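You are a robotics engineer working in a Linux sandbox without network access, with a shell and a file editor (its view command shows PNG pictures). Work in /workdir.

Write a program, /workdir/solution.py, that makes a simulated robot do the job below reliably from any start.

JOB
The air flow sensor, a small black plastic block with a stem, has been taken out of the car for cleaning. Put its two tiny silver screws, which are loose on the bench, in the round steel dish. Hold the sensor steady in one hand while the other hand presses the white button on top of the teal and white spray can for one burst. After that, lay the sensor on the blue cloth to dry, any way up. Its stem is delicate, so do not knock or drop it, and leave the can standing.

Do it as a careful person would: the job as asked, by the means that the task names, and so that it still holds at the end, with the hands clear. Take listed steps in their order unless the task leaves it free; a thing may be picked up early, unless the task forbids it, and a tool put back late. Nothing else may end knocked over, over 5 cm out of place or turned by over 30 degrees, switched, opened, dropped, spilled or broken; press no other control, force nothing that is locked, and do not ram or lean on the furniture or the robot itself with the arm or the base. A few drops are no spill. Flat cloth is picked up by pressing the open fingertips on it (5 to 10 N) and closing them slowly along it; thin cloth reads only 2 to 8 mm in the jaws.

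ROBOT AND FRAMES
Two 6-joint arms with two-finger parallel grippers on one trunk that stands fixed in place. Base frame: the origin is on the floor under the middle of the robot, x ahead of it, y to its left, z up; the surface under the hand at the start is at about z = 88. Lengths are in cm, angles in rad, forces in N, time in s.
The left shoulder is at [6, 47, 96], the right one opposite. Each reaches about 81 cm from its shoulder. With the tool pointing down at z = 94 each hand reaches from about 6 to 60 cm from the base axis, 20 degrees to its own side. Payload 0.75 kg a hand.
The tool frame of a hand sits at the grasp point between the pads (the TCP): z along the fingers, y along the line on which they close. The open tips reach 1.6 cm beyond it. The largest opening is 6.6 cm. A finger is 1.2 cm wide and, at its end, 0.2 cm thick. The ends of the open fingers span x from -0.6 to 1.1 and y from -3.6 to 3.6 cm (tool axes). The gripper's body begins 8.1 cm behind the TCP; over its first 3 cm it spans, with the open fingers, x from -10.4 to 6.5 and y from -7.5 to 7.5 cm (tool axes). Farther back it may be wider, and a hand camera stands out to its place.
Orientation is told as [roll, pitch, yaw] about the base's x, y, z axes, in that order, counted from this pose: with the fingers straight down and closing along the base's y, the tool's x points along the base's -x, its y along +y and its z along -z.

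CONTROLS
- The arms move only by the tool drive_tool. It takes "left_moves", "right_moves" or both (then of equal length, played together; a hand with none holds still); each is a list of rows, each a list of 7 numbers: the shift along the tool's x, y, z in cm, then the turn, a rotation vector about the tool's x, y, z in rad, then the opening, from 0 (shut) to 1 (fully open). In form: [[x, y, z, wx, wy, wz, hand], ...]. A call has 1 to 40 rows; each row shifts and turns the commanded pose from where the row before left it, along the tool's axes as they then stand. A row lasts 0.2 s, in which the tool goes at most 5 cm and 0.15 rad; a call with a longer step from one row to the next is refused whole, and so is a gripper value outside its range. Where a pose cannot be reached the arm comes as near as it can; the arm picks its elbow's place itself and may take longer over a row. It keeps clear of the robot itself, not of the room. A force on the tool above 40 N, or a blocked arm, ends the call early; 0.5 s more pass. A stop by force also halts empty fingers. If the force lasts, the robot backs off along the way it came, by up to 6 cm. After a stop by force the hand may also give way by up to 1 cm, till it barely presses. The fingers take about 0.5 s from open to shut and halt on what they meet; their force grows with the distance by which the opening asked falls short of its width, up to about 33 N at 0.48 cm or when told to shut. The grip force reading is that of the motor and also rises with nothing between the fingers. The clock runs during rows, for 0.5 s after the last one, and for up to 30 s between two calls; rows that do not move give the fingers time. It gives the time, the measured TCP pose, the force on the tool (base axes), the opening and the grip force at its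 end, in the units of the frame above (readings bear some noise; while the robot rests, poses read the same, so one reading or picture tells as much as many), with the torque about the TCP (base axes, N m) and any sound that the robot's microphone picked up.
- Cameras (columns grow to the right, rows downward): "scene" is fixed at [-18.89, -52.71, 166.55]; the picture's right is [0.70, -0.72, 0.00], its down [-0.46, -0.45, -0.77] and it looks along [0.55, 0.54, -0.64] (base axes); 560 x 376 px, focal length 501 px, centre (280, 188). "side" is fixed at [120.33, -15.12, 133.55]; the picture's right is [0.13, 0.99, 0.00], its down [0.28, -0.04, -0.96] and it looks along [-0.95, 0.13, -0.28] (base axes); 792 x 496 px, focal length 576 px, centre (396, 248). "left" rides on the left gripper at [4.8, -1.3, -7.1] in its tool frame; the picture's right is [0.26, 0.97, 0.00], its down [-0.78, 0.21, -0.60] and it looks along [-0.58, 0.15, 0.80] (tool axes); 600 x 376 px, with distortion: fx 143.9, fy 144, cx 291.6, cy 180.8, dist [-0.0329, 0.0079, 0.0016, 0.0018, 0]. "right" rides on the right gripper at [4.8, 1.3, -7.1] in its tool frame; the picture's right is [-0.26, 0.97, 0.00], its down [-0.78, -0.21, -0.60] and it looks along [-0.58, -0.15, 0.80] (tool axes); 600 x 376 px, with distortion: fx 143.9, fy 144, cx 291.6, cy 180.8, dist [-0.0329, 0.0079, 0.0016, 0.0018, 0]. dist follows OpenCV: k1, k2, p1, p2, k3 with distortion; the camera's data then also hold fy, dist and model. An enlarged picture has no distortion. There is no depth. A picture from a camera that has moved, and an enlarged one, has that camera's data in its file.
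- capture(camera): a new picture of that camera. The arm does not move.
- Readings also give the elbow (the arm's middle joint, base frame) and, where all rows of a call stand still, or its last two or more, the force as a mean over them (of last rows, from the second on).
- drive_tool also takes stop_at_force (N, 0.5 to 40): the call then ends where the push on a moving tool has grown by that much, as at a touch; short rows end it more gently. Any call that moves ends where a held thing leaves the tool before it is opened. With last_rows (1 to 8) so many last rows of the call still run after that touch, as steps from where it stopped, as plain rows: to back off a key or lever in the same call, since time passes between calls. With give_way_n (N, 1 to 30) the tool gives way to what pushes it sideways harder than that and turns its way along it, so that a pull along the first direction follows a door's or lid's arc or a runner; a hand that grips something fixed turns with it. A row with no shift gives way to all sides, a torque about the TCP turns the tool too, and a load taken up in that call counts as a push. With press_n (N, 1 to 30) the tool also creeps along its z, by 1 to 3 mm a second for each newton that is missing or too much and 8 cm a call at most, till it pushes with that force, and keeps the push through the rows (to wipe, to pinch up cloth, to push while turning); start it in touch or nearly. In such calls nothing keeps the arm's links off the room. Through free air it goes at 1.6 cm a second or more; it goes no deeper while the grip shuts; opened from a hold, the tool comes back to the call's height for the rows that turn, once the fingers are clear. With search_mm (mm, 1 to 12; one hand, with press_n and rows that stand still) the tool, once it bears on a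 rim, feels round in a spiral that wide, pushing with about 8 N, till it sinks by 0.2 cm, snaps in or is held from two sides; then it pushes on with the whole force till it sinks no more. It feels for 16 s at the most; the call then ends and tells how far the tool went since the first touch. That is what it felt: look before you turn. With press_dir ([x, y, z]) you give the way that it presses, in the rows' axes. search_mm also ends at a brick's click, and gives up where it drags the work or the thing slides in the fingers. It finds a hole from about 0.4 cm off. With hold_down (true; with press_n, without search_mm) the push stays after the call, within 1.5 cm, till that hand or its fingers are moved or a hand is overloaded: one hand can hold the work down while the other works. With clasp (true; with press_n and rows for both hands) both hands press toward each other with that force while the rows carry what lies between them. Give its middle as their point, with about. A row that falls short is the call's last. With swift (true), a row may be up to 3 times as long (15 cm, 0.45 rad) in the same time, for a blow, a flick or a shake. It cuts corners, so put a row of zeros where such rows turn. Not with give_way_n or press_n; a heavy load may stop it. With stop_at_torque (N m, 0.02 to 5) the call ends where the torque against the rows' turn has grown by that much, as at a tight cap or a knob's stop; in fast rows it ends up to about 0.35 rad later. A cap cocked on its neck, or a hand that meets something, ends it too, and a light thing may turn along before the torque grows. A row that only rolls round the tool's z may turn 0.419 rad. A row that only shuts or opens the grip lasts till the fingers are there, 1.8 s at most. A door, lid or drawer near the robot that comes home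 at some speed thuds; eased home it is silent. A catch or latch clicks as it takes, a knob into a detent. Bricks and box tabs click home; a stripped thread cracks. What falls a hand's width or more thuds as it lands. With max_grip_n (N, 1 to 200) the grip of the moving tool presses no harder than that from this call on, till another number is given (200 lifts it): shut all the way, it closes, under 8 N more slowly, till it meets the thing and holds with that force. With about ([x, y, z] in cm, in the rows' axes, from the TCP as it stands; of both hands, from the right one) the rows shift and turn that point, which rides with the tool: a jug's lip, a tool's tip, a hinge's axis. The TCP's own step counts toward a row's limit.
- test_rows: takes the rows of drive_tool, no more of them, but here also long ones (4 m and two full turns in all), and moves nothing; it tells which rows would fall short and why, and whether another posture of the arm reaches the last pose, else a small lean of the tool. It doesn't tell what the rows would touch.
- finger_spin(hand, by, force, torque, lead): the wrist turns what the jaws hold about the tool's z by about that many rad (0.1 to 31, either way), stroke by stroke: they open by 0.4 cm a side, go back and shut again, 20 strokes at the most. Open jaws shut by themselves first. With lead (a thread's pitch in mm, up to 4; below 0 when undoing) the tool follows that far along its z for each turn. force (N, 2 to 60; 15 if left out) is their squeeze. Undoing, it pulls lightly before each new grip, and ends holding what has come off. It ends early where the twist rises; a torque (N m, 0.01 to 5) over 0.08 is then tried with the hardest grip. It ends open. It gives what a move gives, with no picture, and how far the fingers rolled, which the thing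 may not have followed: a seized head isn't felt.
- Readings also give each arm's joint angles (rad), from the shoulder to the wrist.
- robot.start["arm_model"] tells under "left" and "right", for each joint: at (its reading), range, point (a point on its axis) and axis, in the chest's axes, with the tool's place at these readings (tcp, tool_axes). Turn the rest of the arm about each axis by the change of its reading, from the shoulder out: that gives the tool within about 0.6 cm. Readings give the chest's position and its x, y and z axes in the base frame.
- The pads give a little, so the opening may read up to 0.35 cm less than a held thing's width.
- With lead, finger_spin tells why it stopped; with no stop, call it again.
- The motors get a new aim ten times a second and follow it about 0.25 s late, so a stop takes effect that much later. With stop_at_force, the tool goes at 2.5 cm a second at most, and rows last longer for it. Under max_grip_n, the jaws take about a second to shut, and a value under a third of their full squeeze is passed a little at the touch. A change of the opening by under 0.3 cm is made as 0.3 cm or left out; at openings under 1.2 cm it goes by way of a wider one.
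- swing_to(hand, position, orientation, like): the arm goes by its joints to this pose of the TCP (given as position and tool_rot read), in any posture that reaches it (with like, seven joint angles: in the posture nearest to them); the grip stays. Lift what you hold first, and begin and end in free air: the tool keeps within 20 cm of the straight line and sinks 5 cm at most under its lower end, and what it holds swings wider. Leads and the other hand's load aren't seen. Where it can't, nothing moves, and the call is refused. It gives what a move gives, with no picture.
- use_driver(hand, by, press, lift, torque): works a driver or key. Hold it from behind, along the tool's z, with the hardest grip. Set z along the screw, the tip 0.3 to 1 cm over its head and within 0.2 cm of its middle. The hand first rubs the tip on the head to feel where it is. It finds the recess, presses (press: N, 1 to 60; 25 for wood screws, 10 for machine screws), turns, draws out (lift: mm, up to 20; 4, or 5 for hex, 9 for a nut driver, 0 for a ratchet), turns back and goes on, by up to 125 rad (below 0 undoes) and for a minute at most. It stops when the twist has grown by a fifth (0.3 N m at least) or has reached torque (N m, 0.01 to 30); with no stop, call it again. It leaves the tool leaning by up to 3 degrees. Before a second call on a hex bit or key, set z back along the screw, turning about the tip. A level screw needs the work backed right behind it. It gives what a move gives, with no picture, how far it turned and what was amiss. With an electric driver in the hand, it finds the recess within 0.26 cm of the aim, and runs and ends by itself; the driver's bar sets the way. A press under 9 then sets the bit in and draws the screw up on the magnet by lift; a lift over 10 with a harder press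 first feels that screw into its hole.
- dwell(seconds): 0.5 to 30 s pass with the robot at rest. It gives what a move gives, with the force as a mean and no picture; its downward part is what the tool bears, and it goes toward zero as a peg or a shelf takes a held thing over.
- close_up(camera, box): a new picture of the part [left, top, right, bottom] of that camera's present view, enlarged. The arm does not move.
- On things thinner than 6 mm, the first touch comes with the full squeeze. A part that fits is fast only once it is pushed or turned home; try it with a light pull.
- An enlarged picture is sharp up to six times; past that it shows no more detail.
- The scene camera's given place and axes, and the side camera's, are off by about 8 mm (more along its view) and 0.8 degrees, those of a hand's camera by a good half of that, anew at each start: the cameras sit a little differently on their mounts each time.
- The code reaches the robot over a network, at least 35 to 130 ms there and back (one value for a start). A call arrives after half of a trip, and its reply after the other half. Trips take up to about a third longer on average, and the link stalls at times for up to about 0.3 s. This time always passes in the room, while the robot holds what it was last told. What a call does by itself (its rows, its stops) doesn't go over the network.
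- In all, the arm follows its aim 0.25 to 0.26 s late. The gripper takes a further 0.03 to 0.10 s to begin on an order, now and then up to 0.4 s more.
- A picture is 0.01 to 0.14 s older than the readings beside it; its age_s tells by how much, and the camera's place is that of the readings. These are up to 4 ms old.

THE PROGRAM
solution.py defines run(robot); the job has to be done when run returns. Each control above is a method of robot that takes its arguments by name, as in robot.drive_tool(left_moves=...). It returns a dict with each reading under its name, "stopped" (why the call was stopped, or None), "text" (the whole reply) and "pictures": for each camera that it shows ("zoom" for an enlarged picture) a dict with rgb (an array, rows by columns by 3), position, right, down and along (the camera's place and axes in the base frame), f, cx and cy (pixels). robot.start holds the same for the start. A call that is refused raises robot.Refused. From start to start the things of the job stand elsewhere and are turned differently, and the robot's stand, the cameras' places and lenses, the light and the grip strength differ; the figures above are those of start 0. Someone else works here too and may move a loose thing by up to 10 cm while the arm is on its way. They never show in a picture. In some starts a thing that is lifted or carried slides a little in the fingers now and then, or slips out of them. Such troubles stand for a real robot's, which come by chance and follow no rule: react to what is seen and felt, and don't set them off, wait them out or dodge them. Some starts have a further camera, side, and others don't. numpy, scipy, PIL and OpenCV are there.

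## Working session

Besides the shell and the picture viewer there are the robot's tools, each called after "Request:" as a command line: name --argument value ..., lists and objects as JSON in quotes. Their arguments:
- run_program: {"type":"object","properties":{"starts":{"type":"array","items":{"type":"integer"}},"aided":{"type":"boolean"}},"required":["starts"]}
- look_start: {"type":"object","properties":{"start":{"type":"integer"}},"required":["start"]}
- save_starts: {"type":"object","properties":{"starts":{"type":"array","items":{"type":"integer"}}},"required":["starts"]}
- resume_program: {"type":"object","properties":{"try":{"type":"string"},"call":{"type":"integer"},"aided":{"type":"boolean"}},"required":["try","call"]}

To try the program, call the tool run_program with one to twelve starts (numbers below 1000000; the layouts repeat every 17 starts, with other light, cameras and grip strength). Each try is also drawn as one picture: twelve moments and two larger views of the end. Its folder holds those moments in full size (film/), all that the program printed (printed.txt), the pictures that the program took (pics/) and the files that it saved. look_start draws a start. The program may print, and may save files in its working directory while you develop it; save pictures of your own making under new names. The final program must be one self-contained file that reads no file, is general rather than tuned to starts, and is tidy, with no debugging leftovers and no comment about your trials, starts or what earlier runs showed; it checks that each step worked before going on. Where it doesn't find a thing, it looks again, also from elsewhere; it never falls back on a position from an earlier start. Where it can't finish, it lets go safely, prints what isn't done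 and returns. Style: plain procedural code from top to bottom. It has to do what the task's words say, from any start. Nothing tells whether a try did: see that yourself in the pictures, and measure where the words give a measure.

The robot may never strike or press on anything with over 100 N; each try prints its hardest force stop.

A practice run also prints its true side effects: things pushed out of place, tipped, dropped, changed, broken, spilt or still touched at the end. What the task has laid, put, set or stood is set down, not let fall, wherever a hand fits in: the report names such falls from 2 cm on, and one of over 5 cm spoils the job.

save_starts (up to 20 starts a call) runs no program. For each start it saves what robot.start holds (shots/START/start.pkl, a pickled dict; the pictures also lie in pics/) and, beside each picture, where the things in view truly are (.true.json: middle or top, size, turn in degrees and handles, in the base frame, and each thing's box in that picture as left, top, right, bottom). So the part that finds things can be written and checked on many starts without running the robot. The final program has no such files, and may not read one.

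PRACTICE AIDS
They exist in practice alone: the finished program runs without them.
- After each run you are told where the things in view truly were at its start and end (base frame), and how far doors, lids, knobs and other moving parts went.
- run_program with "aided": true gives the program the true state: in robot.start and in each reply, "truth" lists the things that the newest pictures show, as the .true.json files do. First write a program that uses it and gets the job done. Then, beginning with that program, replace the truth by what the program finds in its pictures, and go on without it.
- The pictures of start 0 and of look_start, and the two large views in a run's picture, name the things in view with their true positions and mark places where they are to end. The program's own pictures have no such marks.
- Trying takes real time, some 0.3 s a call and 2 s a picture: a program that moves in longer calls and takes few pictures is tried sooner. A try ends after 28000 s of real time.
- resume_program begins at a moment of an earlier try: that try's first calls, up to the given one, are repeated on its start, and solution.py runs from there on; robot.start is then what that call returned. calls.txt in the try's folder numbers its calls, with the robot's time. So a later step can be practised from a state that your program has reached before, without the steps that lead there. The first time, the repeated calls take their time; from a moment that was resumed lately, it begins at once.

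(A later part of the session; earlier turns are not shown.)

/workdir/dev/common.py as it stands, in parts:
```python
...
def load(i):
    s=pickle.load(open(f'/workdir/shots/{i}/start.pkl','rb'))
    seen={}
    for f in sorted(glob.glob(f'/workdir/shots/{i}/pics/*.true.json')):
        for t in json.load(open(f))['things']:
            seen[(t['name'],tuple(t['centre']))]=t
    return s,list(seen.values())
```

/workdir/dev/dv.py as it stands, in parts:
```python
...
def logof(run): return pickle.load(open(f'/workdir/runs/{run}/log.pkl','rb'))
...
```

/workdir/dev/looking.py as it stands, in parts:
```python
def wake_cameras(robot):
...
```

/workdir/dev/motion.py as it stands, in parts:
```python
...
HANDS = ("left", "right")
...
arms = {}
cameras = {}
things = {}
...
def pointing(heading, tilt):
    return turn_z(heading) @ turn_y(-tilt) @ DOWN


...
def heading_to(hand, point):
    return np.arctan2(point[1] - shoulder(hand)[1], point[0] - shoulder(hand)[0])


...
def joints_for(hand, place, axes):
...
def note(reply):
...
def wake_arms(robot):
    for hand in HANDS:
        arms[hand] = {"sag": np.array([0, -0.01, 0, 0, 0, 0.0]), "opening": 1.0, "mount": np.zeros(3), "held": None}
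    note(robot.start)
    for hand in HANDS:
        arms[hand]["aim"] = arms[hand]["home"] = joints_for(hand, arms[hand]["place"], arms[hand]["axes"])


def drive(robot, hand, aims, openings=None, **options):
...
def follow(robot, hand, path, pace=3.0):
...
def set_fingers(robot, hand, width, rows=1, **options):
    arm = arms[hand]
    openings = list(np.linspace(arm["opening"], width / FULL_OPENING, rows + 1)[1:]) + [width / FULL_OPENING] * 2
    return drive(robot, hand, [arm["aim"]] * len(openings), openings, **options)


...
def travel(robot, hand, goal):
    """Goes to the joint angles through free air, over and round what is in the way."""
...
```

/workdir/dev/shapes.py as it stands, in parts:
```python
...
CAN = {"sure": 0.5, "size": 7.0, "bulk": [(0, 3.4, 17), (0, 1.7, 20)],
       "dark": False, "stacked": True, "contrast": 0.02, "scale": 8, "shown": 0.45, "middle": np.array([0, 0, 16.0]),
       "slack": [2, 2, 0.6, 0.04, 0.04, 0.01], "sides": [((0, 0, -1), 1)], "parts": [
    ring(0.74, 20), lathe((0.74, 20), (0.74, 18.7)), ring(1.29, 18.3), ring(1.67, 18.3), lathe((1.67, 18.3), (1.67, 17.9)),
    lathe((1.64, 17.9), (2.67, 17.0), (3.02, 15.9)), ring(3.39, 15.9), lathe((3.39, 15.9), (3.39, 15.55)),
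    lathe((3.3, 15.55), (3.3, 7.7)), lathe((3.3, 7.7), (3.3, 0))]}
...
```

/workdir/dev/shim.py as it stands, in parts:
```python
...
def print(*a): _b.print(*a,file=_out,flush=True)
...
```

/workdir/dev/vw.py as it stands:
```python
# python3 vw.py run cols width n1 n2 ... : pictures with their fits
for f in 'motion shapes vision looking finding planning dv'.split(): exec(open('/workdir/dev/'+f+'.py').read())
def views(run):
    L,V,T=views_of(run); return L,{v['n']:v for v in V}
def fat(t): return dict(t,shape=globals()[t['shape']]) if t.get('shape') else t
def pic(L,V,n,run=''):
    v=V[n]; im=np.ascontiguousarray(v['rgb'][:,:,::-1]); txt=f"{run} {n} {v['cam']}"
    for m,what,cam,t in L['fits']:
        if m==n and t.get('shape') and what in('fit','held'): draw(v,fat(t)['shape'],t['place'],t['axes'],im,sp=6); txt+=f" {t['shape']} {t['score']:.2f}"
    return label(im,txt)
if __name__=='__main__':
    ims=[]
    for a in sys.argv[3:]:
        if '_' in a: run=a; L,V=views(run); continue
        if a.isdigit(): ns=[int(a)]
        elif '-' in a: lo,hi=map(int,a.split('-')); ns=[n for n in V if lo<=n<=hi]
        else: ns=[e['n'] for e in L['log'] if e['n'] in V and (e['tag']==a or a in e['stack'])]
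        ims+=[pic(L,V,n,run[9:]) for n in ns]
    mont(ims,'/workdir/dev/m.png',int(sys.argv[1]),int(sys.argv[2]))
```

```bash
cd /workdir/runs/011_start8 && ls; cat dbg.txt | cut -c1-170; cat printed.txt
```

```text
calls.txt
dbg.txt
film
film.png
log.pkl
pics
printed.txt
solution.py
mount left 0.7110569731086592 [ 0.23 -0.23 -0.44]
mount right 0.857301826614233 [ 0.38 -0.41 -0.13]
[4] fit scene CAN 0.81 at [ 38.56 -13.79  87.04] up [ 0.02 -0.    1.  ] err [ 1.56 -0.79]
[4] found can scene CAN 0.81 at [ 38.56 -13.79  87.04] up [ 0.02 -0.    1.  ] err [ 1.56 -0.79]
[6] fit scene DISH 0.88 at [68.15 12.35 88.4 ] up [-0. -0.  1.] err [ 1.45 -0.55]
[7] fit scene DISH 0.87 at [68.18 12.35 88.41] up [-0. -0.  1.] err [ 1.48 -0.55]
[8] fit scene DISH 0.87 at [68.18 12.35 88.41] up [-0. -0.  1.] err [ 1.48 -0.55]
[8] found dish scene DISH 0.88 at [68.15 12.35 88.4 ] up [-0. -0.  1.] err [ 1.45 -0.55]
[9] found cloth scene  0.91 at [ 54.74 -16.6   88.  ] up  err [ 1.74 -0.6 ]
[26] guess  SCREW 0.89 at [37.91 13.93 88.  ] up [ 0. -0.  1.] err [0.71 0.33]
[29] fit left SCREW 0.84 at [37.48 12.9  88.09] up [-0.  0.  1.] err [ 0.28 -0.7 ]
[32] fit left SCREW 0.81 at [37.37 13.08 88.19] up [-0. -0.  1.] err [ 0.18 -0.52]
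[35] fit left SCREW 0.79 at [37.23 13.18 88.3 ] up [-0. -0.  1.] err [ 0.03 -0.42]
[37] fit left SCREW 0.82 at [37.14 13.3  88.36] up [ 0.01 -0.    1.  ] err [-0.06 -0.3 ]
Setback: the fingers did not get the screw.
[59] guess  SCREW 0.82 at [38.37 14.31 88.17] up [-0.99  0.    0.12] err [0.74 0.42]
[62] fit left SCREW 0.86 at [37.8  13.3  88.27] up [-0.99  0.    0.12] err [ 0.21 -0.58]
[65] fit left SCREW 0.85 at [37.72 13.49 88.43] up [-0.99 -0.    0.11] err [ 0.14 -0.39]
[67] fit left SCREW 0.89 at [37.63 13.65 88.57] up [-1.   -0.    0.09] err [ 0.05 -0.22]
[69] fit left SCREW 0.86 at [37.53 13.78 88.63] up [-0.99 -0.    0.11] err [-0.06 -0.1 ]
[76] fit left DISH 0.73 at [66.6  12.61 88.52] up [ 0.   -0.03  1.  ] err [-0.1  -0.29]
[78] fit left DISH 0.70 at [66.38 12.87 88.39] up [-0.01 -0.    1.  ] err [-0.32 -0.03]
[80] fit left DISH 0.15 at [69.54 11.13 87.96] up [-0.01  0.01  1.  ] err [ 2.84 -1.77]
Setback: the dish is not where it was seen.
[83] fit left DISH 0.69 at [69.25 11.6  83.49] up [ 0.02 -0.01  1.  ] err [ 2.55 -1.3 ]
[85] fit left DISH 0.76 at [68.42 12.2  84.01] up [ 0.01 -0.02  1.  ] err [ 1.72 -0.7 ]
[87] fit left DISH 0.75 at [68.1  12.29 84.6 ] up [ 0.03 -0.02  1.  ] err [ 1.4  -0.61]
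[111] guess  SCREW 0.62 at [ 30.51 -43.94  88.17] up [-0.99 -0.    0.12] err [-20.29 -40.21]
[114] fit left SCREW 0.21 at [ 24.27 -57.32  88.19] up [-0.99  0.    0.12] err [-26.53 -53.57]
[115] fit left SCREW 0.13 at [ 24.5  -37.95  88.18] up [-0.99 -0.    0.12] err [-25.79 -33.16]
[119] guess  SCREW 0.65 at [51.4  -5.88 88.17] up [-0.99 -0.    0.12] err [ 1.92 -2.55]
[122] fit left SCREW 0.35 at [ 57.97 -21.65  88.21] up [-0.99  0.    0.13] err [  8.27 -16.86]
[123] fit left SCREW 0.31 at [ 48.94 -12.38  88.18] up [-0.99 -0.    0.12] err [-0.31 -8.  ]
[141] guess  SCREW 0.62 at [50.03 -3.21 88.  ] up [-0.  0.  1.] err [0.03 0.79]
[145] fit left SCREW 0.40 at [ 57.98 -21.94  88.18] up [-0.99 -0.    0.12] err [  8.64 -17.42]
[146] fit left SCREW 0.40 at [60.7  -6.87 88.17] up [-0.99 -0.    0.12] err [11.54 -2.86]
[147] fit left SCREW 0.39 at [56.07 -7.38 88.17] up [-0.99 -0.    0.13] err [ 5.25 -3.21]
[159] guess  SCREW 0.60 at [21.67 -5.39 88.17] up [-0.99  0.    0.12] err [-28.29  -0.55]
[163] fit left SCREW 0.56 at [17.88 -5.13 89.74] up [-0.01  0.   -1.  ] err [-32.11  -1.13]
[164] fit left SCREW 0.38 at [ 21.21 -15.25  88.2 ] up [-0.99  0.    0.12] err [-28.71 -10.42]
[165] fit left SCREW 0.45 at [18.42 -7.95 88.15] up [-0.99 -0.    0.12] err [-31.59  -4.79]
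[168] fit left SCREW 0.39 at [18.83 -4.41 88.19] up [-0.99  0.    0.12] err [-31.88   0.05]
Setback: the screw is not where it was seen.
[187] guess  SCREW 0.63 at [ 30.51 -43.91  88.19] up [-0.99  0.    0.12] err [-20.29 -40.18]
[189] fit left CAN 0.78 at [ 37.07 -13.7   88.73] up [ 0.01 -0.01  1.  ] err [ 0.07 -0.7 ]
[191] fit left SCREW 0.24 at [ 23.11 -58.32  88.15] up [-0.99 -0.    0.12] err [-26.4  -53.63]
[192] fit left SCREW 0.15 at [ 25.09 -37.25  88.17] up [-0.99  0.    0.12] err [-25.59 -32.74]
[211] guess  SCREW 0.71 at [50.53 -5.18 88.  ] up [ 0. -0.  1.] err [ 0.53 -1.18]
[214] fit left SCREW 0.35 at [ 57.97 -22.26  88.19] up [-0.99 -0.    0.12] err [  7.96 -17.42]
[215] fit left SCREW 0.29 at [ 49.05 -12.43  88.18] up [-0.99 -0.    0.12] err [-0.19 -8.06]
[232] guess  SCREW 0.57 at [ 41.29 -12.3   88.18] up [-0.99 -0.    0.12] err [-9.38 -8.81]
[234] fit left CAN 0.50 at [ 37.13 -13.69  88.28] up [0.02 0.01 1.  ] err [ 0.13 -0.69]
[236] fit left SCREW 0.51 at [44.14 -8.07 88.1 ] up [-0.99 -0.    0.13] err [-6.7  -4.02]
[237] fit left SCREW 0.42 at [ 58.75 -22.47  88.15] up [-0.99 -0.    0.12] err [  8.72 -17.63]
[238] fit left SCREW 0.48 at [ 35.65 -20.22  88.17] up [-0.99  0.    0.13] err [-14.06 -15.43]
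[238] guess  SCREW 0.56 at [ 62.1  -57.88  88.18] up [-0.99 -0.    0.12] err [ 11.83 -53.09]
[238] guess  SCREW 0.52 at [ 59.42 -17.78  88.19] up [-0.99 -0.    0.12] err [  9.16 -12.98]
[241] fit left SCREW 0.40 at [ 48.01 -22.72  88.18] up [-0.99  0.    0.12] err [ -1.19 -18.47]
[242] fit left SCREW 0.33 at [ 57.9  -21.08  88.17] up [-0.99  0.    0.12] err [  8.18 -16.29]
[242] guess  SCREW 0.50 at [20.65 -5.1  88.18] up [-0.99 -0.    0.12] err [-29.34  -1.94]
[245] fit left SCREW 0.43 at [17.14 -6.54 88.17] up [-0.99 -0.    0.13] err [-32.75  -1.7 ]
[246] fit left SCREW 0.32 at [22.1   3.08 88.14] up [-0.99 -0.    0.12] err [-28.13   7.89]
[247] fit left SCREW 0.19 at [ 25.11 -17.33  88.17] up [-0.99  0.    0.12] err [-25.68 -13.03]
[247] guess  SCREW 0.50 at [35.97 -8.34 88.17] up [-0.99  0.    0.12] err [-14.5   -3.64]
[249] fit left CAN 0.63 at [ 37.01 -13.76  88.67] up [ 0.02 -0.02  1.  ] err [ 0.01 -0.76]
[251] fit left SCREW 0.51 at [ 45.38 -22.32  88.17] up [-0.99  0.    0.12] err [ -5.28 -17.79]
[252] fit left SCREW 0.63 at [51.36 -5.14 88.  ] up [-0.  0.  1.] err [ 1.36 -1.14]
[253] fit left SCREW 0.46 at [ 43.02 -10.02  88.18] up [-0.99  0.    0.12] err [-6.95 -5.18]
[256] fit left SCREW 0.84 at [50.18 -4.49 88.29] up [-0.    0.01  1.  ] err [ 0.19 -0.5 ]
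[259] fit left SCREW 0.81 at [50.03 -4.34 88.45] up [0. 0. 1.] err [ 0.03 -0.34]
[264] fit left SCREW 0.63 at [49.99 -4.26 88.44] up [0.   0.01 1.  ] err [-0.01 -0.27]
[268] fit left SCREW 0.76 at [49.97 -4.27 88.44] up [0. 0. 1.] err [-0.03 -0.28]
[273] fit left DISH 0.74 at [67.05 12.24 88.24] up [ 0.02 -0.04  1.  ] err [ 0.35 -0.66]
[275] fit left DISH 0.71 at [66.4  12.85 88.47] up [-0.01 -0.01  1.  ] err [-0.3  -0.05]
[277] fit left DISH 0.53 at [66.93 11.91 88.12] up [ 0.03 -0.    1.  ] err [ 0.23 -0.99]
Setback: the dish is not where it was seen.
[280] fit left DISH 0.73 at [66.85 12.31 88.13] up [ 0.01 -0.04  1.  ] err [ 0.15 -0.59]
[282] fit left DISH 0.70 at [66.4  12.82 88.49] up [-0.01 -0.01  1.  ] err [-0.3  -0.08]
[284] fit left DISH 0.58 at [67.11 11.56 88.15] up [0.04 0.03 1.  ] err [ 0.41 -1.34]
[293] fit scene SENSOR 0.83 at [ 56.49 -38.87  87.89] up [-0.02 -0.    1.  ] err [ 1.75 -0.5 ]
[294] fit scene SENSOR 0.35 at [ 40.11 -14.18  88.01] up [-0. -0.  1.] err [-14.35  24.01]
[295] fit scene SENSOR 0.32 at [63.53 28.04 88.72] up [-0.93 -0.24  0.27] err [ 8.58 69.1 ]
[295] found sensor scene SENSOR 0.83 at [ 56.49 -38.87  87.89] up [-0.02 -0.    1.  ] err [ 1.75 -0.5 ]
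[297] fit right SENSOR 0.74 at [ 55.4  -38.03  88.15] up [ 0.04 -0.01  1.  ] err [0.5  0.29]
[300] fit right SENSOR 0.69 at [ 55.41 -38.3   88.4 ] up [ 0.05 -0.01  1.  ] err [0.46 0.01]
[302] fit right SENSOR 0.71 at [ 55.25 -38.43  88.4 ] up [ 0.05 -0.01  1.  ] err [ 0.3 -0.1]
[307] fit right SENSOR 0.72 at [ 55.21 -38.5   88.36] up [ 0.06 -0.02  1.  ] err [ 0.25 -0.16]
[310] fit right SENSOR 0.71 at [ 55.17 -38.48  88.4 ] up [ 0.05 -0.02  1.  ] err [ 0.22 -0.13]
[314] held right SENSOR 0.69 at [ 52.47 -39.69  97.67] up [-0.02 -0.01  1.  ] err [ 0.32 -0.02]
[316] fit left CAN 0.83 at [ 37.43 -13.79  88.61] up [ 0.03 -0.02  1.  ] err [ 0.43 -0.79]
[318] fit left CAN 0.81 at [ 37.44 -13.75  88.58] up [ 0.03 -0.02  1.  ] err [ 0.44 -0.75]
nozzle [-1.   -0.06  0.  ] 1.6772554855747397
[322] fit left CAN 0.79 at [ 37.36 -13.56  88.53] up [ 0.03 -0.02  1.  ] err [ 0.36 -0.56]
[328] fit left CAN 0.73 at [ 37.12 -13.35  88.51] up [ 0.02 -0.01  1.  ] err [ 0.12 -0.35]
press [ 0.05 -0.03 -0.26] 0.24 False
press [ 0.1  -0.08 -0.58] 0.42 False
press [ 0.09 -0.11 -0.6 ] 0.9 False
press [ 0.07 -0.09 -0.62] 1.38 False
press [ 0.03 -0.02 -0.63] 1.87 False
press [ 0.03 -0.03 -0.64] 2.36 False
press [ 0.    0.02 -0.68] 2.82 False
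press [-0.08  0.05 -0.71] 3.29 False
press [-0.09  0.09 -0.76] 3.74 False
press [-0.08  0.1  -0.8 ] 4.2 False
press [-0.1   0.18 -0.85] 4.65 False
press [-0.09  0.18 -0.9 ] 5.1 False
  [341] t=451.1 ['heard: click'] None persist>spray>sink>drive
press [-0.06  0.15 -0.96] 5.54 True
press [-0.03  0.13 -1.  ] 6.0 False
[346] found cloth scene  0.91 at [ 54.74 -16.6   88.  ] up  err [ 1.74 -0.6 ]
[347] held right SENSOR 0.77 at [ 25.62 -12.37 107.47] up [-0.81  0.5   0.29] err [-0.22  0.34]
blue 34 0.9705882352941176
[351] held right SENSOR 0.77 at [ 56.97 -13.46  97.  ] up [-0.94 -0.26  0.24] err [-0.01 -0.06]
blue 39 0.9230769230769231
touch True [ 0.16  0.11 -0.1 ]
[365] fit right SENSOR 0.69 at [ 57.39 -13.49  88.86] up [-0.94 -0.21  0.27] err [ 0.32 -0.01]
blue 58 0.9760419405207338
END calls 369 time 500.9 cpu 98
```

View /workdir/runs/011_start8/film.png

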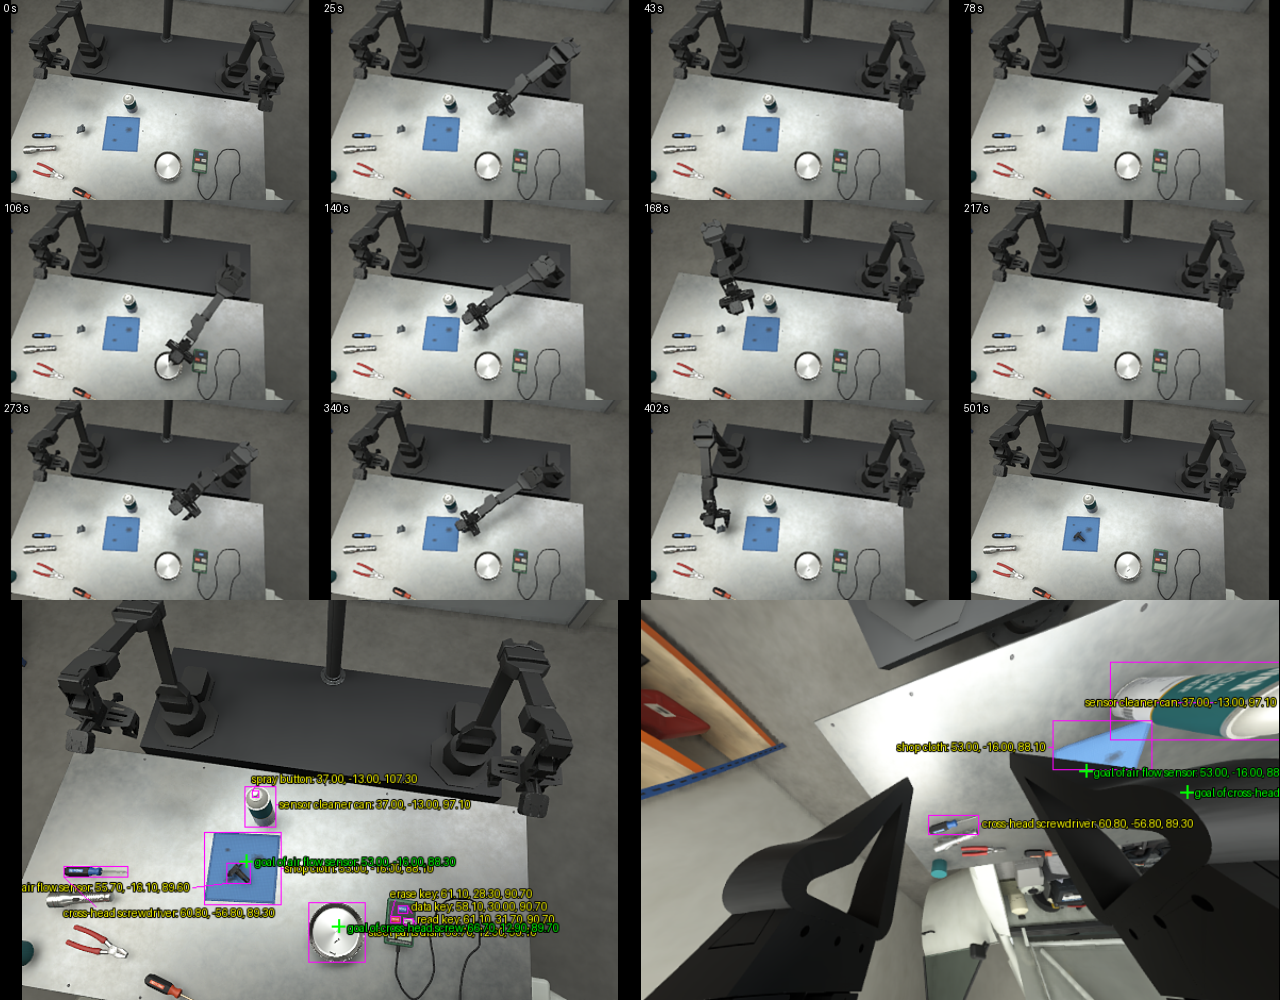

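```bash
cd /workdir/dev && cat > calls.py <<'E'
# python3 calls.py run lo hi : the calls with readings and truth
import sys,pickle,numpy as np
np.set_printoptions(precision=2,suppress=True,linewidth=220)
L=pickle.load(open(f'/workdir/runs/{sys.argv[1]}/log.pkl','rb'))
name=sys.argv[4] if len(sys.argv)>4 else None
for e in L['log']:
    if int(sys.argv[2])<=e['n']<=int(sys.argv[3]):
        k,a=e['call']; h=a.get('camera') or next((x[:-6] for x in a if x.endswith('_moves')),'')
        tr=[np.array(t['centre']) for t in e.get('truth',[]) if name and name in t['name'] and 'driver' not in t['name']]
        s=f"{e['n']} t={e.get('time_s')} {'>'.join(e['stack'][-4:-1])} {h}"
        if h in('left','right') and k=='drive_tool': s+=f" rows {len(a[h+'_moves'])} p {np.array(e[h+'_position'])} w {e[h+'_gripper_width']} g {e[h+'_grasp_force']} F {e[h+'_wrist_force']}"
        print(s,*tr)
E
python3 calls.py 011_start8 33 42 screw; python3 calls.py 011_start8 256 272 screw; python3 vw.py 3 620 011_start8 35 37 69 259 264 268
```

```text
33 t=24.9 close_in>reach>follow left rows 5 p [36.73 14.03 94.33] w 3.0 g 0.1 F [2.9, -2.0, 6.0] [50.  -4.  88.9] [37.2 13.6 88.9]
34 t=26.1 close_in>reach>follow left rows 3 p [36.47 14.02 94.01] w 3.0 g 0.1 F [6.6, -6.8, 3.6] [50.  -4.  88.9] [37.2 13.6 88.9]
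35 t=None track>look_closely>look left [50.  -4.  88.9] [37.2 13.6 88.9]
36 t=28.4 close_in>reach>follow left rows 7 p [37.18 13.28 90.81] w 3.0 g 0.1 F [1.6, -1.6, 6.5] [50.  -4.  88.9] [37.2 13.6 88.9]
37 t=None track>look_closely>look left [50.  -4.  88.9] [37.2 13.6 88.9]
38 t=31.6 pick_screw>take>set_fingers left rows 9 p [37.14 13.5  90.5 ] w 0.0 g 25.1 F [-3.9, 4.4, 0.5] [50.  -4.  88.9] [37.4 14.7 88.3]
39 t=34.2 back_off>works>set_fingers left rows 7 p [37.16 13.55 90.5 ] w 2.0 g 0.1 F [-1.4, 2.7, -1.6] [50.  -4.  88.9] [37.4 14.7 88.3]
40 t=36.5 works>shift>follow left rows 8 p [35.9  14.72 98.25] w 2.0 g 0.1 F [-0.1, 1.6, -10.6] [50.  -4.  88.9] [37.4 14.7 88.3]
41 t=38.1 back_off>works>set_fingers left rows 3 p [35.88 14.62 98.37] w 6.6 g 0.0 F [2.7, -3.5, -5.2] [50.  -4.  88.9] [37.4 14.7 88.3]
42 t=42.3 park>travel>follow left rows 17 p [ 29.95  46.91 116.13] w 6.6 g 0.1 F [0.6, -1.6, -9.7] [50.  -4.  88.9] [37.4 14.7 88.3]
256 t=None track>look_closely>look left [50.  -4.  88.9] [72.2 12.7 89.7]
257 t=326.2 close_in>reach>follow left rows 5 p [48.77 -2.46 93.7 ] w 3.0 g 0.1 F [-15.1, 19.8, -1.0] [50.  -4.  88.9] [72.2 12.7 89.7]
258 t=327.4 close_in>reach>follow left rows 3 p [48.64 -2.64 93.7 ] w 3.0 g 0.1 F [9.9, -9.7, 4.4] [50.  -4.  88.9] [72.2 12.7 89.7]
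259 t=None track>look_closely>look left [50.  -4.  88.9] [72.2 12.7 89.7]
260 t=329.7 close_in>reach>follow left rows 7 p [49.71 -3.87 90.46] w 3.0 g 0.2 F [-18.0, 20.6, 0.6] [50.  -4.  88.9] [72.2 12.7 89.7]
261 t=330.9 close_in>reach>follow left rows 3 p [49.7  -4.17 91.23] w 3.0 g 0.0 F [-11.7, 13.7, -3.6] [50.  -4.  88.9] [72.2 12.7 89.7]
262 t=332.2 close_in>reach>follow left rows 3 p [49.9  -4.15 91.12] w 3.0 g 0.0 F [8.8, -10.0, 4.8] [50.  -4.  88.9] [72.2 12.7 89.7]
263 t=333.4 close_in>reach>follow left rows 3 p [49.56 -4.04 90.67] w 3.0 g 0.0 F [8.1, -10.7, 4.0] [50.  -4.  88.9] [72.2 12.7 89.7]
264 t=None track>look_closely>look left [50.  -4.  88.9] [72.2 12.7 89.7]
265 t=334.9 close_in>reach>follow left rows 3 p [49.68 -4.12 90.75] w 3.0 g 0.2 F [12.4, -14.5, 0.6] [50.  -4.  88.9] [72.2 12.7 89.7]
266 t=336.1 close_in>reach>follow left rows 3 p [49.53 -3.9  90.58] w 3.0 g 0.0 F [-2.5, 3.7, -4.6] [50.  -4.  88.9] [72.2 12.7 89.7]
267 t=337.4 close_in>reach>follow left rows 3 p [49.73 -3.98 90.78] w 3.0 g 0.1 F [-6.1, 6.8, -5.7] [50.  -4.  88.9] [72.2 12.7 89.7]
268 t=None track>look_closely>look left [50.  -4.  88.9] [72.2 12.7 89.7]
269 t=340.4 pick_screw>take>set_fingers left rows 9 p [49.85 -4.18 91.06] w 0.6 g 32.8 F [3.8, -5.2, -0.3] [50.  -4.  88.9] [72.2 12.7 89.7]
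270 t=342.0 take>shift>follow left rows 5 p [49.89 -4.32 92.7 ] w 0.6 g 32.6 F [-4.5, 4.6, -9.2] [50.1 -4.2 90.5] [72.2 12.7 89.7]
271 t=344.3 take>shift>follow left rows 8 p [47.86 -2.01 99.51] w 0.6 g 33.0 F [19.6, -21.5, 2.1] [48.1 -1.8 97.3] [72.2 12.7 89.7]
272 t=347.8 look_from_above>travel>follow left rows 14 p [ 57.6   17.74 103.99] w 0.6 g 32.8 F [21.8, -13.7, 4.4] [ 57.6  17.8 101.8] [72.2 12.7 89.7]
```

View /workdir/dev/m.png

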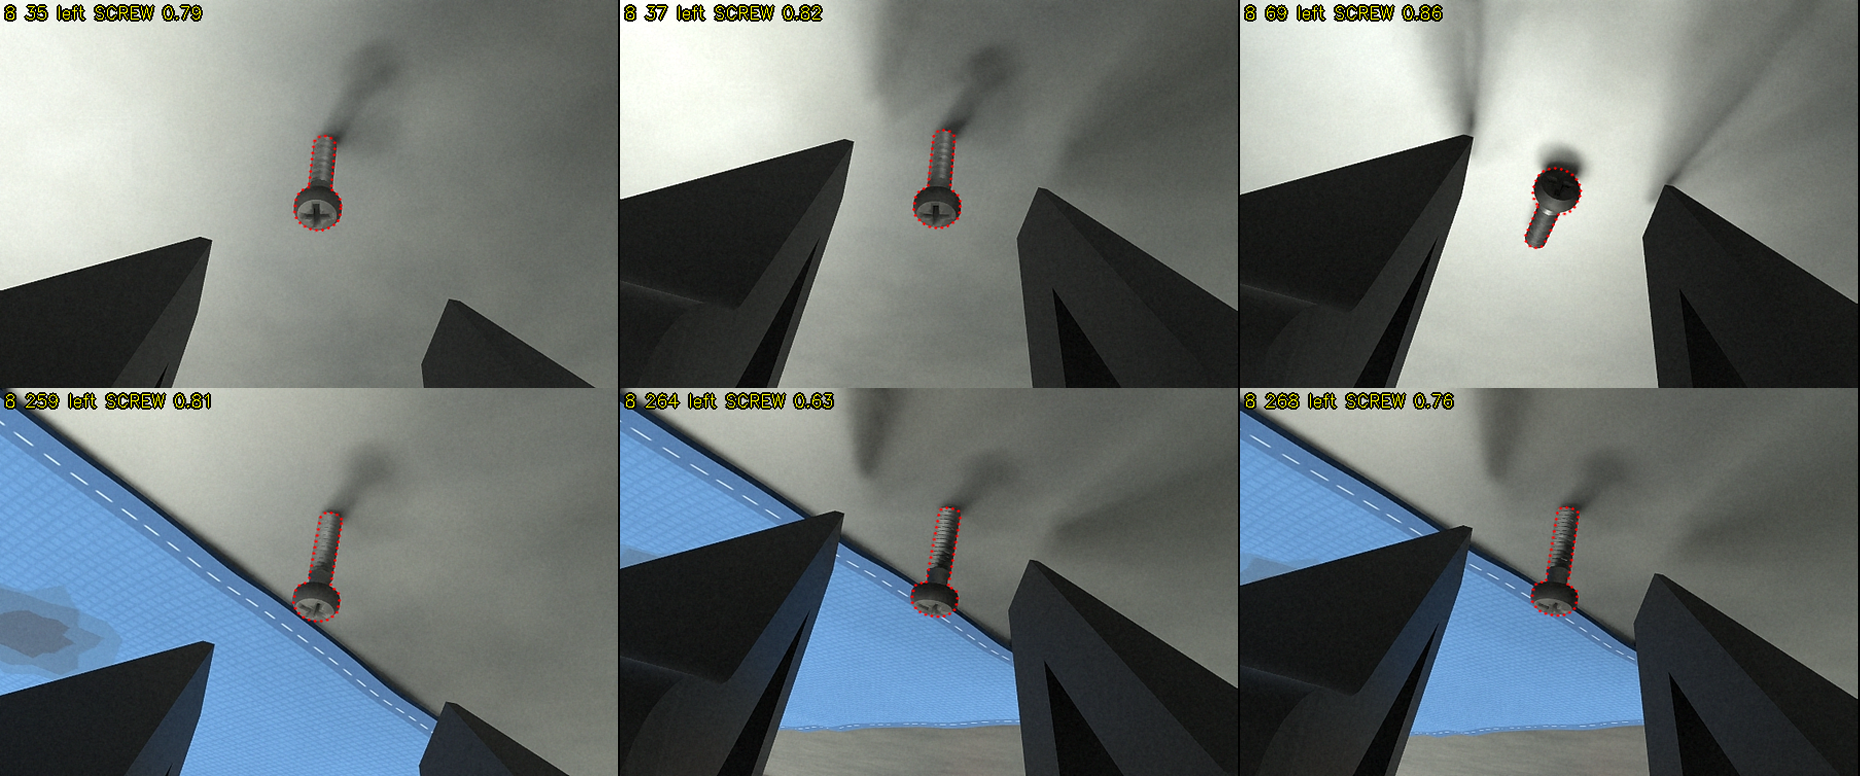

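```bash
cd /workdir/dev && cat > t20.py <<'E'
exec(open('vw.py').read().split("if __name__")[0])
L=logof(sys.argv[1]); lo,hi=int(sys.argv[2]),int(sys.argv[3])
np.set_printoptions(precision=1,suppress=True,linewidth=220,sign=' ')
class R: start=L['start']
wake_arms(R); wake_cameras(R)
prev={h:arms[h]['q'] for h in HANDS}; pa={h:arms[h]['aim'] for h in HANDS}; last=None
for e in L['log']:
    k,a=e['call']
    if k=='drive_tool':
        h=next(x[:-6] for x in a if x.endswith('_moves')); q=np.array(e[h+'_joint angles'])[[0,1,3,4,5,6]]; aim=e['arms'][h]['aim']
        if lo<=e['n']<=hi: print(e['n'],e['time_s'],e['stack'][-2][:6],h[0],'dq',((q-prev[h])*1000).round().astype(int),'daim',((aim-pa[h])*1000).round().astype(int),'aim-q',((aim-q)*1000).round().astype(int),'F',e[h+'_wrist_force'])
        prev[h]=q; pa[h]=aim; last=e
    elif a.get('camera') in HANDS and lo<=e['n']<=hi:
        h=a['camera']; p=e['pictures']['zoom']; A=e['arms'][h]
        print('    pic moved',((np.array(p['position'])-A['place']-A['axes']@cameras[h]['place'])*10),'mm', [k for k in e if k not in('pictures','call','arms','things','truth','stack','tag','n')][:4])
E
python3 t20.py 011_start8 28 42; python3 t20.py 011_start8 254 271
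```

```text
    pic moved [ 0.1 -0.1 -0.2] mm ['stopped', 'text', '3.20 times; it has an f, cx and cy of its own']
    pic moved [ 0.1 -0.2 -0.3] mm ['stopped', 'text', '5.83 times; it has an f, cx and cy of its own']
30 21.6 follow l dq [  14  166 -164   26   99  -20] daim [  17  165 -186   22  109  -15] aim-q [  2   1 -14  13   3  -5] F [-11.0, 11.4, -4.6]
31 23.0 set_fi l dq [ 0  0 -3  1  2  0] daim [ 0  0  0  0  0  0] aim-q [  2   1 -11  12   1  -5] F [-8.8, 8.9, -3.3]
    pic moved [-0.1 -0.2  0.2] mm ['stopped', 'text', '5.85 times; it has an f, cx and cy of its own']
33 24.9 follow l dq [  0  65  14 -15 -91  15] daim [   2   67   33  -18 -101   19] aim-q [ 4  3  8  8 -9 -1] F [2.9, -2.0, 6.0]
34 26.1 follow l dq [ 4  0 10  5 -7 -8] daim [  2 -15   6  16  -2 -16] aim-q [  2 -12   4  19  -4 -10] F [6.6, -6.8, 3.6]
    pic moved [ 0.  -0.  -0.1] mm ['stopped', 'text', '5.48 times; it has an f, cx and cy of its own']
36 28.4 follow l dq [ -2  80   2  -2 -75   6] daim [ -4  95   5  -5 -80  13] aim-q [ 0  2  7 16 -9 -3] F [1.6, -1.6, 6.5]
    pic moved [ 0.2 -0.1  0. ] mm ['stopped', 'text', '4.27 times; it has an f, cx and cy of its own']
38 31.6 set_fi l dq [ 0  2  5  0  2  6] daim [ 0  0  0  0  0  0] aim-q [  0   0   2  16 -11  -9] F [-3.9, 4.4, 0.5]
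39 34.2 set_fi l dq [ 0  0 -2 -5  2  3] daim [ 0  0  0  0  0  0] aim-q [  0   0   4  21 -13 -12] F [-1.4, 2.7, -1.6]
40 36.5 follow l dq [   3 -147  -75    0  225    2] daim [   1 -178  -89   -4  236    3] aim-q [ -3 -31 -10  17  -2 -11] F [-0.1, 1.6, -10.6]
41 38.1 set_fi l dq [ 0  0 -3  4  0 -7] daim [ 0  0  0  0  0  0] aim-q [ -3 -31  -7  13  -2  -4] F [2.7, -3.5, -5.2]
42 42.3 follow l dq [-841 -438 -171   26  934  -33] daim [-833 -424 -173   14  940  -22] aim-q [  5 -17 -10   1   4   7] F [0.6, -1.6, -9.7]
254 322.9 follow l dq [-214  328 -401   10   35    4] daim [-218  328 -406   13   47   -3] aim-q [-6 -3 -9 20  0 -7] F [-17.8, 19.8, -3.2]
255 324.3 set_fi l dq [-2  4 -9  5  7 -4] daim [ 0  0  0  0  0  0] aim-q [-4 -7  0 15 -7 -3] F [-17.2, 18.3, -4.4]
    pic moved [-0.1 -0.5  0.3] mm ['stopped', 'text', '5.91 times; it has an f, cx and cy of its own']
257 326.2 follow l dq [  2  50 -14 -15 -42   5] daim [ 11  55 -18 -25 -49  16] aim-q [  5  -3  -4   5 -14   8] F [-15.1, 19.8, -1.0]
258 327.4 follow l dq [ 3  0  0 -4 -3  7] daim [  5 -16  21  -5  -4  10] aim-q [  7 -19  17   4 -15  11] F [9.9, -9.7, 4.4]
    pic moved [ 0.1 -0.1  0.4] mm ['stopped', 'text', '5.36 times; it has an f, cx and cy of its own']
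260 329.7 follow l dq [  2 105 -86  -9  -9  14] daim [  -1  123 -116    4    4    3] aim-q [  3  -1 -13  17  -3   0] F [-18.0, 20.6, 0.6]
261 330.9 follow l dq [  0   0 -24  14  16 -14] daim [  0 -16 -14  13  13 -21] aim-q [  3 -17  -4  16  -6  -7] F [-11.7, 13.7, -3.6]
262 332.2 follow l dq [  0   0   7 -14 -14   0] daim [  0   1  26 -16 -18  13] aim-q [  3 -16  15  14 -10   6] F [8.8, -10.0, 4.8]
263 333.4 follow l dq [  0   0   7  13   9  16] daim [  0   1   3  18  16   3] aim-q [  2 -14  10  19  -3  -7] F [8.1, -10.7, 4.0]
    pic moved [ 0.1  0.1  0.2] mm ['stopped', 'text', '4.29 times; it has an f, cx and cy of its own']
265 334.9 follow l dq [  0   0   2  -4 -11 -26] daim [ -1 -19   3 -15 -17 -23] aim-q [  2 -34  11   8  -9  -4] F [12.4, -14.5, 0.6]
266 336.1 follow l dq [  0   0   1   0  14  17] daim [-1 -2 -7  4 14 23] aim-q [  1 -36   3  12  -9   1] F [-2.5, 3.7, -4.6]
267 337.4 follow l dq [ 0  0 -1 -5 -9 -8] daim [ -1  -2   0  -1 -20 -14] aim-q [  0 -39   4  16 -19  -5] F [-6.1, 6.8, -5.7]
    pic moved [-0.1 -0.2  0.6] mm ['stopped', 'text', '4.22 times; it has an f, cx and cy of its own']
269 340.4 set_fi l dq [  0  -2  -2   5 -12  -4] daim [ 0  0  0  0  0  0] aim-q [  0 -37   6  11  -7  -1] F [3.8, -5.2, -0.3]
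270 342.0 follow l dq [  0  -1 -54   5  61  -3] daim [  0 -18 -48   5  52   0] aim-q [  0 -54  12  12 -17   2] F [-4.5, 4.6, -9.2]
271 344.3 follow l dq [   0 -180   98    0   79    0] daim [   0 -176  101    0   91    0] aim-q [  1 -50  14  12  -4   2] F [19.6, -21.5, 2.1]
```

```bash
cd /workdir/dev && cat > exp5.py <<'E'

def run(robot):
    wake_arms(robot); wake_cameras(robot); things['can']={'shape':CAN,'place':np.array([37,-13,88.]),'axes':np.eye(3)}
    h='left'; arm=arms[h]
    def rep(tag,q0,p0,r): print(tag,r['time_s'],'dq',((arm['q']-q0)*1000).round(1),'dp',((arm['place']-p0)*10).round(1),'aim-q',((arm['aim']-arm['q'])*1000).round().astype(int),r[h+'_wrist_force'])
    P=np.array([50,10,96.]); A=pointing(heading_to(h,P),0.35)
    travel(robot,h,joints_for(h,P,A))
    for k,d in enumerate(([0,0,-3],[0.4,0,0],[-0.4,0,0.3],[0,0,3],[0,0,-3],[0.3,0.3,0])):
        P=P+d; r=follow(robot,h,[joints_for(h,P,A)],0.7)
        q0,p0=arm['q'],arm['place']; print('MOVE',d,'err',((p0-P)*10).round(1)); rep('end',q0,p0,r)
        for i in range(4):
            r=robot.dwell(seconds=0.5); note(r); rep(' dwell',q0,p0,r)
        for i in range(2):
            r=drive(robot,h,[arm['aim']]*2); rep(' zero',q0,p0,r)
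        for w in (3,6.6):
            r=set_fingers(robot,h,w,4); rep(' fing',q0,p0,r)
E
cat motion.py shapes.py vision.py looking.py finding.py planning.py exp5.py shim.py > ../solution.py
```

```text
(no output)
```

Request:
run_program --starts '[8]' --aided true

```text
start 8: the program ran to its end; ended at 79 s after 55 calls; force stops 0; side effects: none; picture: runs/012_start8/film.png
truly, at the start (base frame, cm): cross-head screw middle [50.0, -4.0, 88.9], turned -78.0 degrees; steel parts dish middle [66.7, 12.9, 90.1], turned -140.0 degrees; cross-head screw middle [37.2, 13.6, 88.9], turned -173.0 degrees; air flow sensor middle [54.7, -38.1, 91.0], turned 18.0 degrees; spray button middle [37.0, -13.0, 107.3], slid to -0.0 (shut 0.0, open 0.3); shop cloth middle [53.0, -16.0, 88.1], its own corners [[42.1, -7.2, 88.1], [44.3, -26.9, 88.1], [64.0, -24.9, 88.3], [61.9, -5.0, 88.1]], 100% lying open; sensor cleaner can middle [37.0, -13.0, 97.1], turned -90.0 degrees; data key middle [58.1, 30.0, 90.7], slid to -0.0 (shut 0.0, open 0.2); read key middle [61.1, 31.7, 90.7], slid to -0.0 (shut 0.0, open 0.2); cross-head screwdriver middle [60.8, -56.8, 89.3], turned -82.0 degrees; erase key middle [61.1, 28.3, 90.7], slid to -0.0 (shut 0.0, open 0.2); fault code reader middle [62.3, 30.0, 89.1], turned -90.0 degrees
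truly, at the end (base frame, cm): cross-head screw middle [50.0, -4.0, 88.9], turned -78.0 degrees; steel parts dish middle [66.7, 12.9, 90.1], turned -140.0 degrees; cross-head screw middle [37.2, 13.6, 88.9], turned -173.0 degrees; air flow sensor middle [54.7, -38.1, 91.0], turned 18.0 degrees; spray button middle [37.0, -13.0, 107.3], slid to -0.0 (shut 0.0, open 0.3); shop cloth middle [53.0, -16.0, 88.1], its own corners [[42.1, -7.2, 88.1], [44.3, -26.9, 88.1], [64.0, -24.9, 88.3], [61.9, -5.0, 88.1]], 100% lying open; erase key middle [61.1, 28.3, 90.7], slid to -0.0 (shut 0.0, open 0.2); data key middle [58.1, 30.0, 90.7], slid to -0.0 (shut 0.0, open 0.2); fault code reader middle [62.3, 30.0, 89.1], turned -90.0 degrees; read key middle [61.1, 31.7, 90.7], slid to -0.0 (shut 0.0, open 0.2); sensor cleaner can middle [37.0, -13.0, 97.1], turned -90.0 degrees; code reader cord middle [67.1, 42.4, 88.4]; cross-head screwdriver middle [60.8, -56.8, 89.3], turned -82.0 degrees
truly, parts that move: spray button slides from 0 (shut) to 3 (open) mm: -0 at the start, -0 to -0 on the way, -0 at the end; data key slides from 0 (shut) to 2 (open) mm: -0 at the start, -0 to -0 on the way, -0 at the end; read key slides from 0 (shut) to 2 (open) mm: -0 at the start, -0 to -0 on the way, -0 at the end; erase key slides from 0 (shut) to 2 (open) mm: -0 at the start, -0 to -0 on the way, -0 at the end
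```

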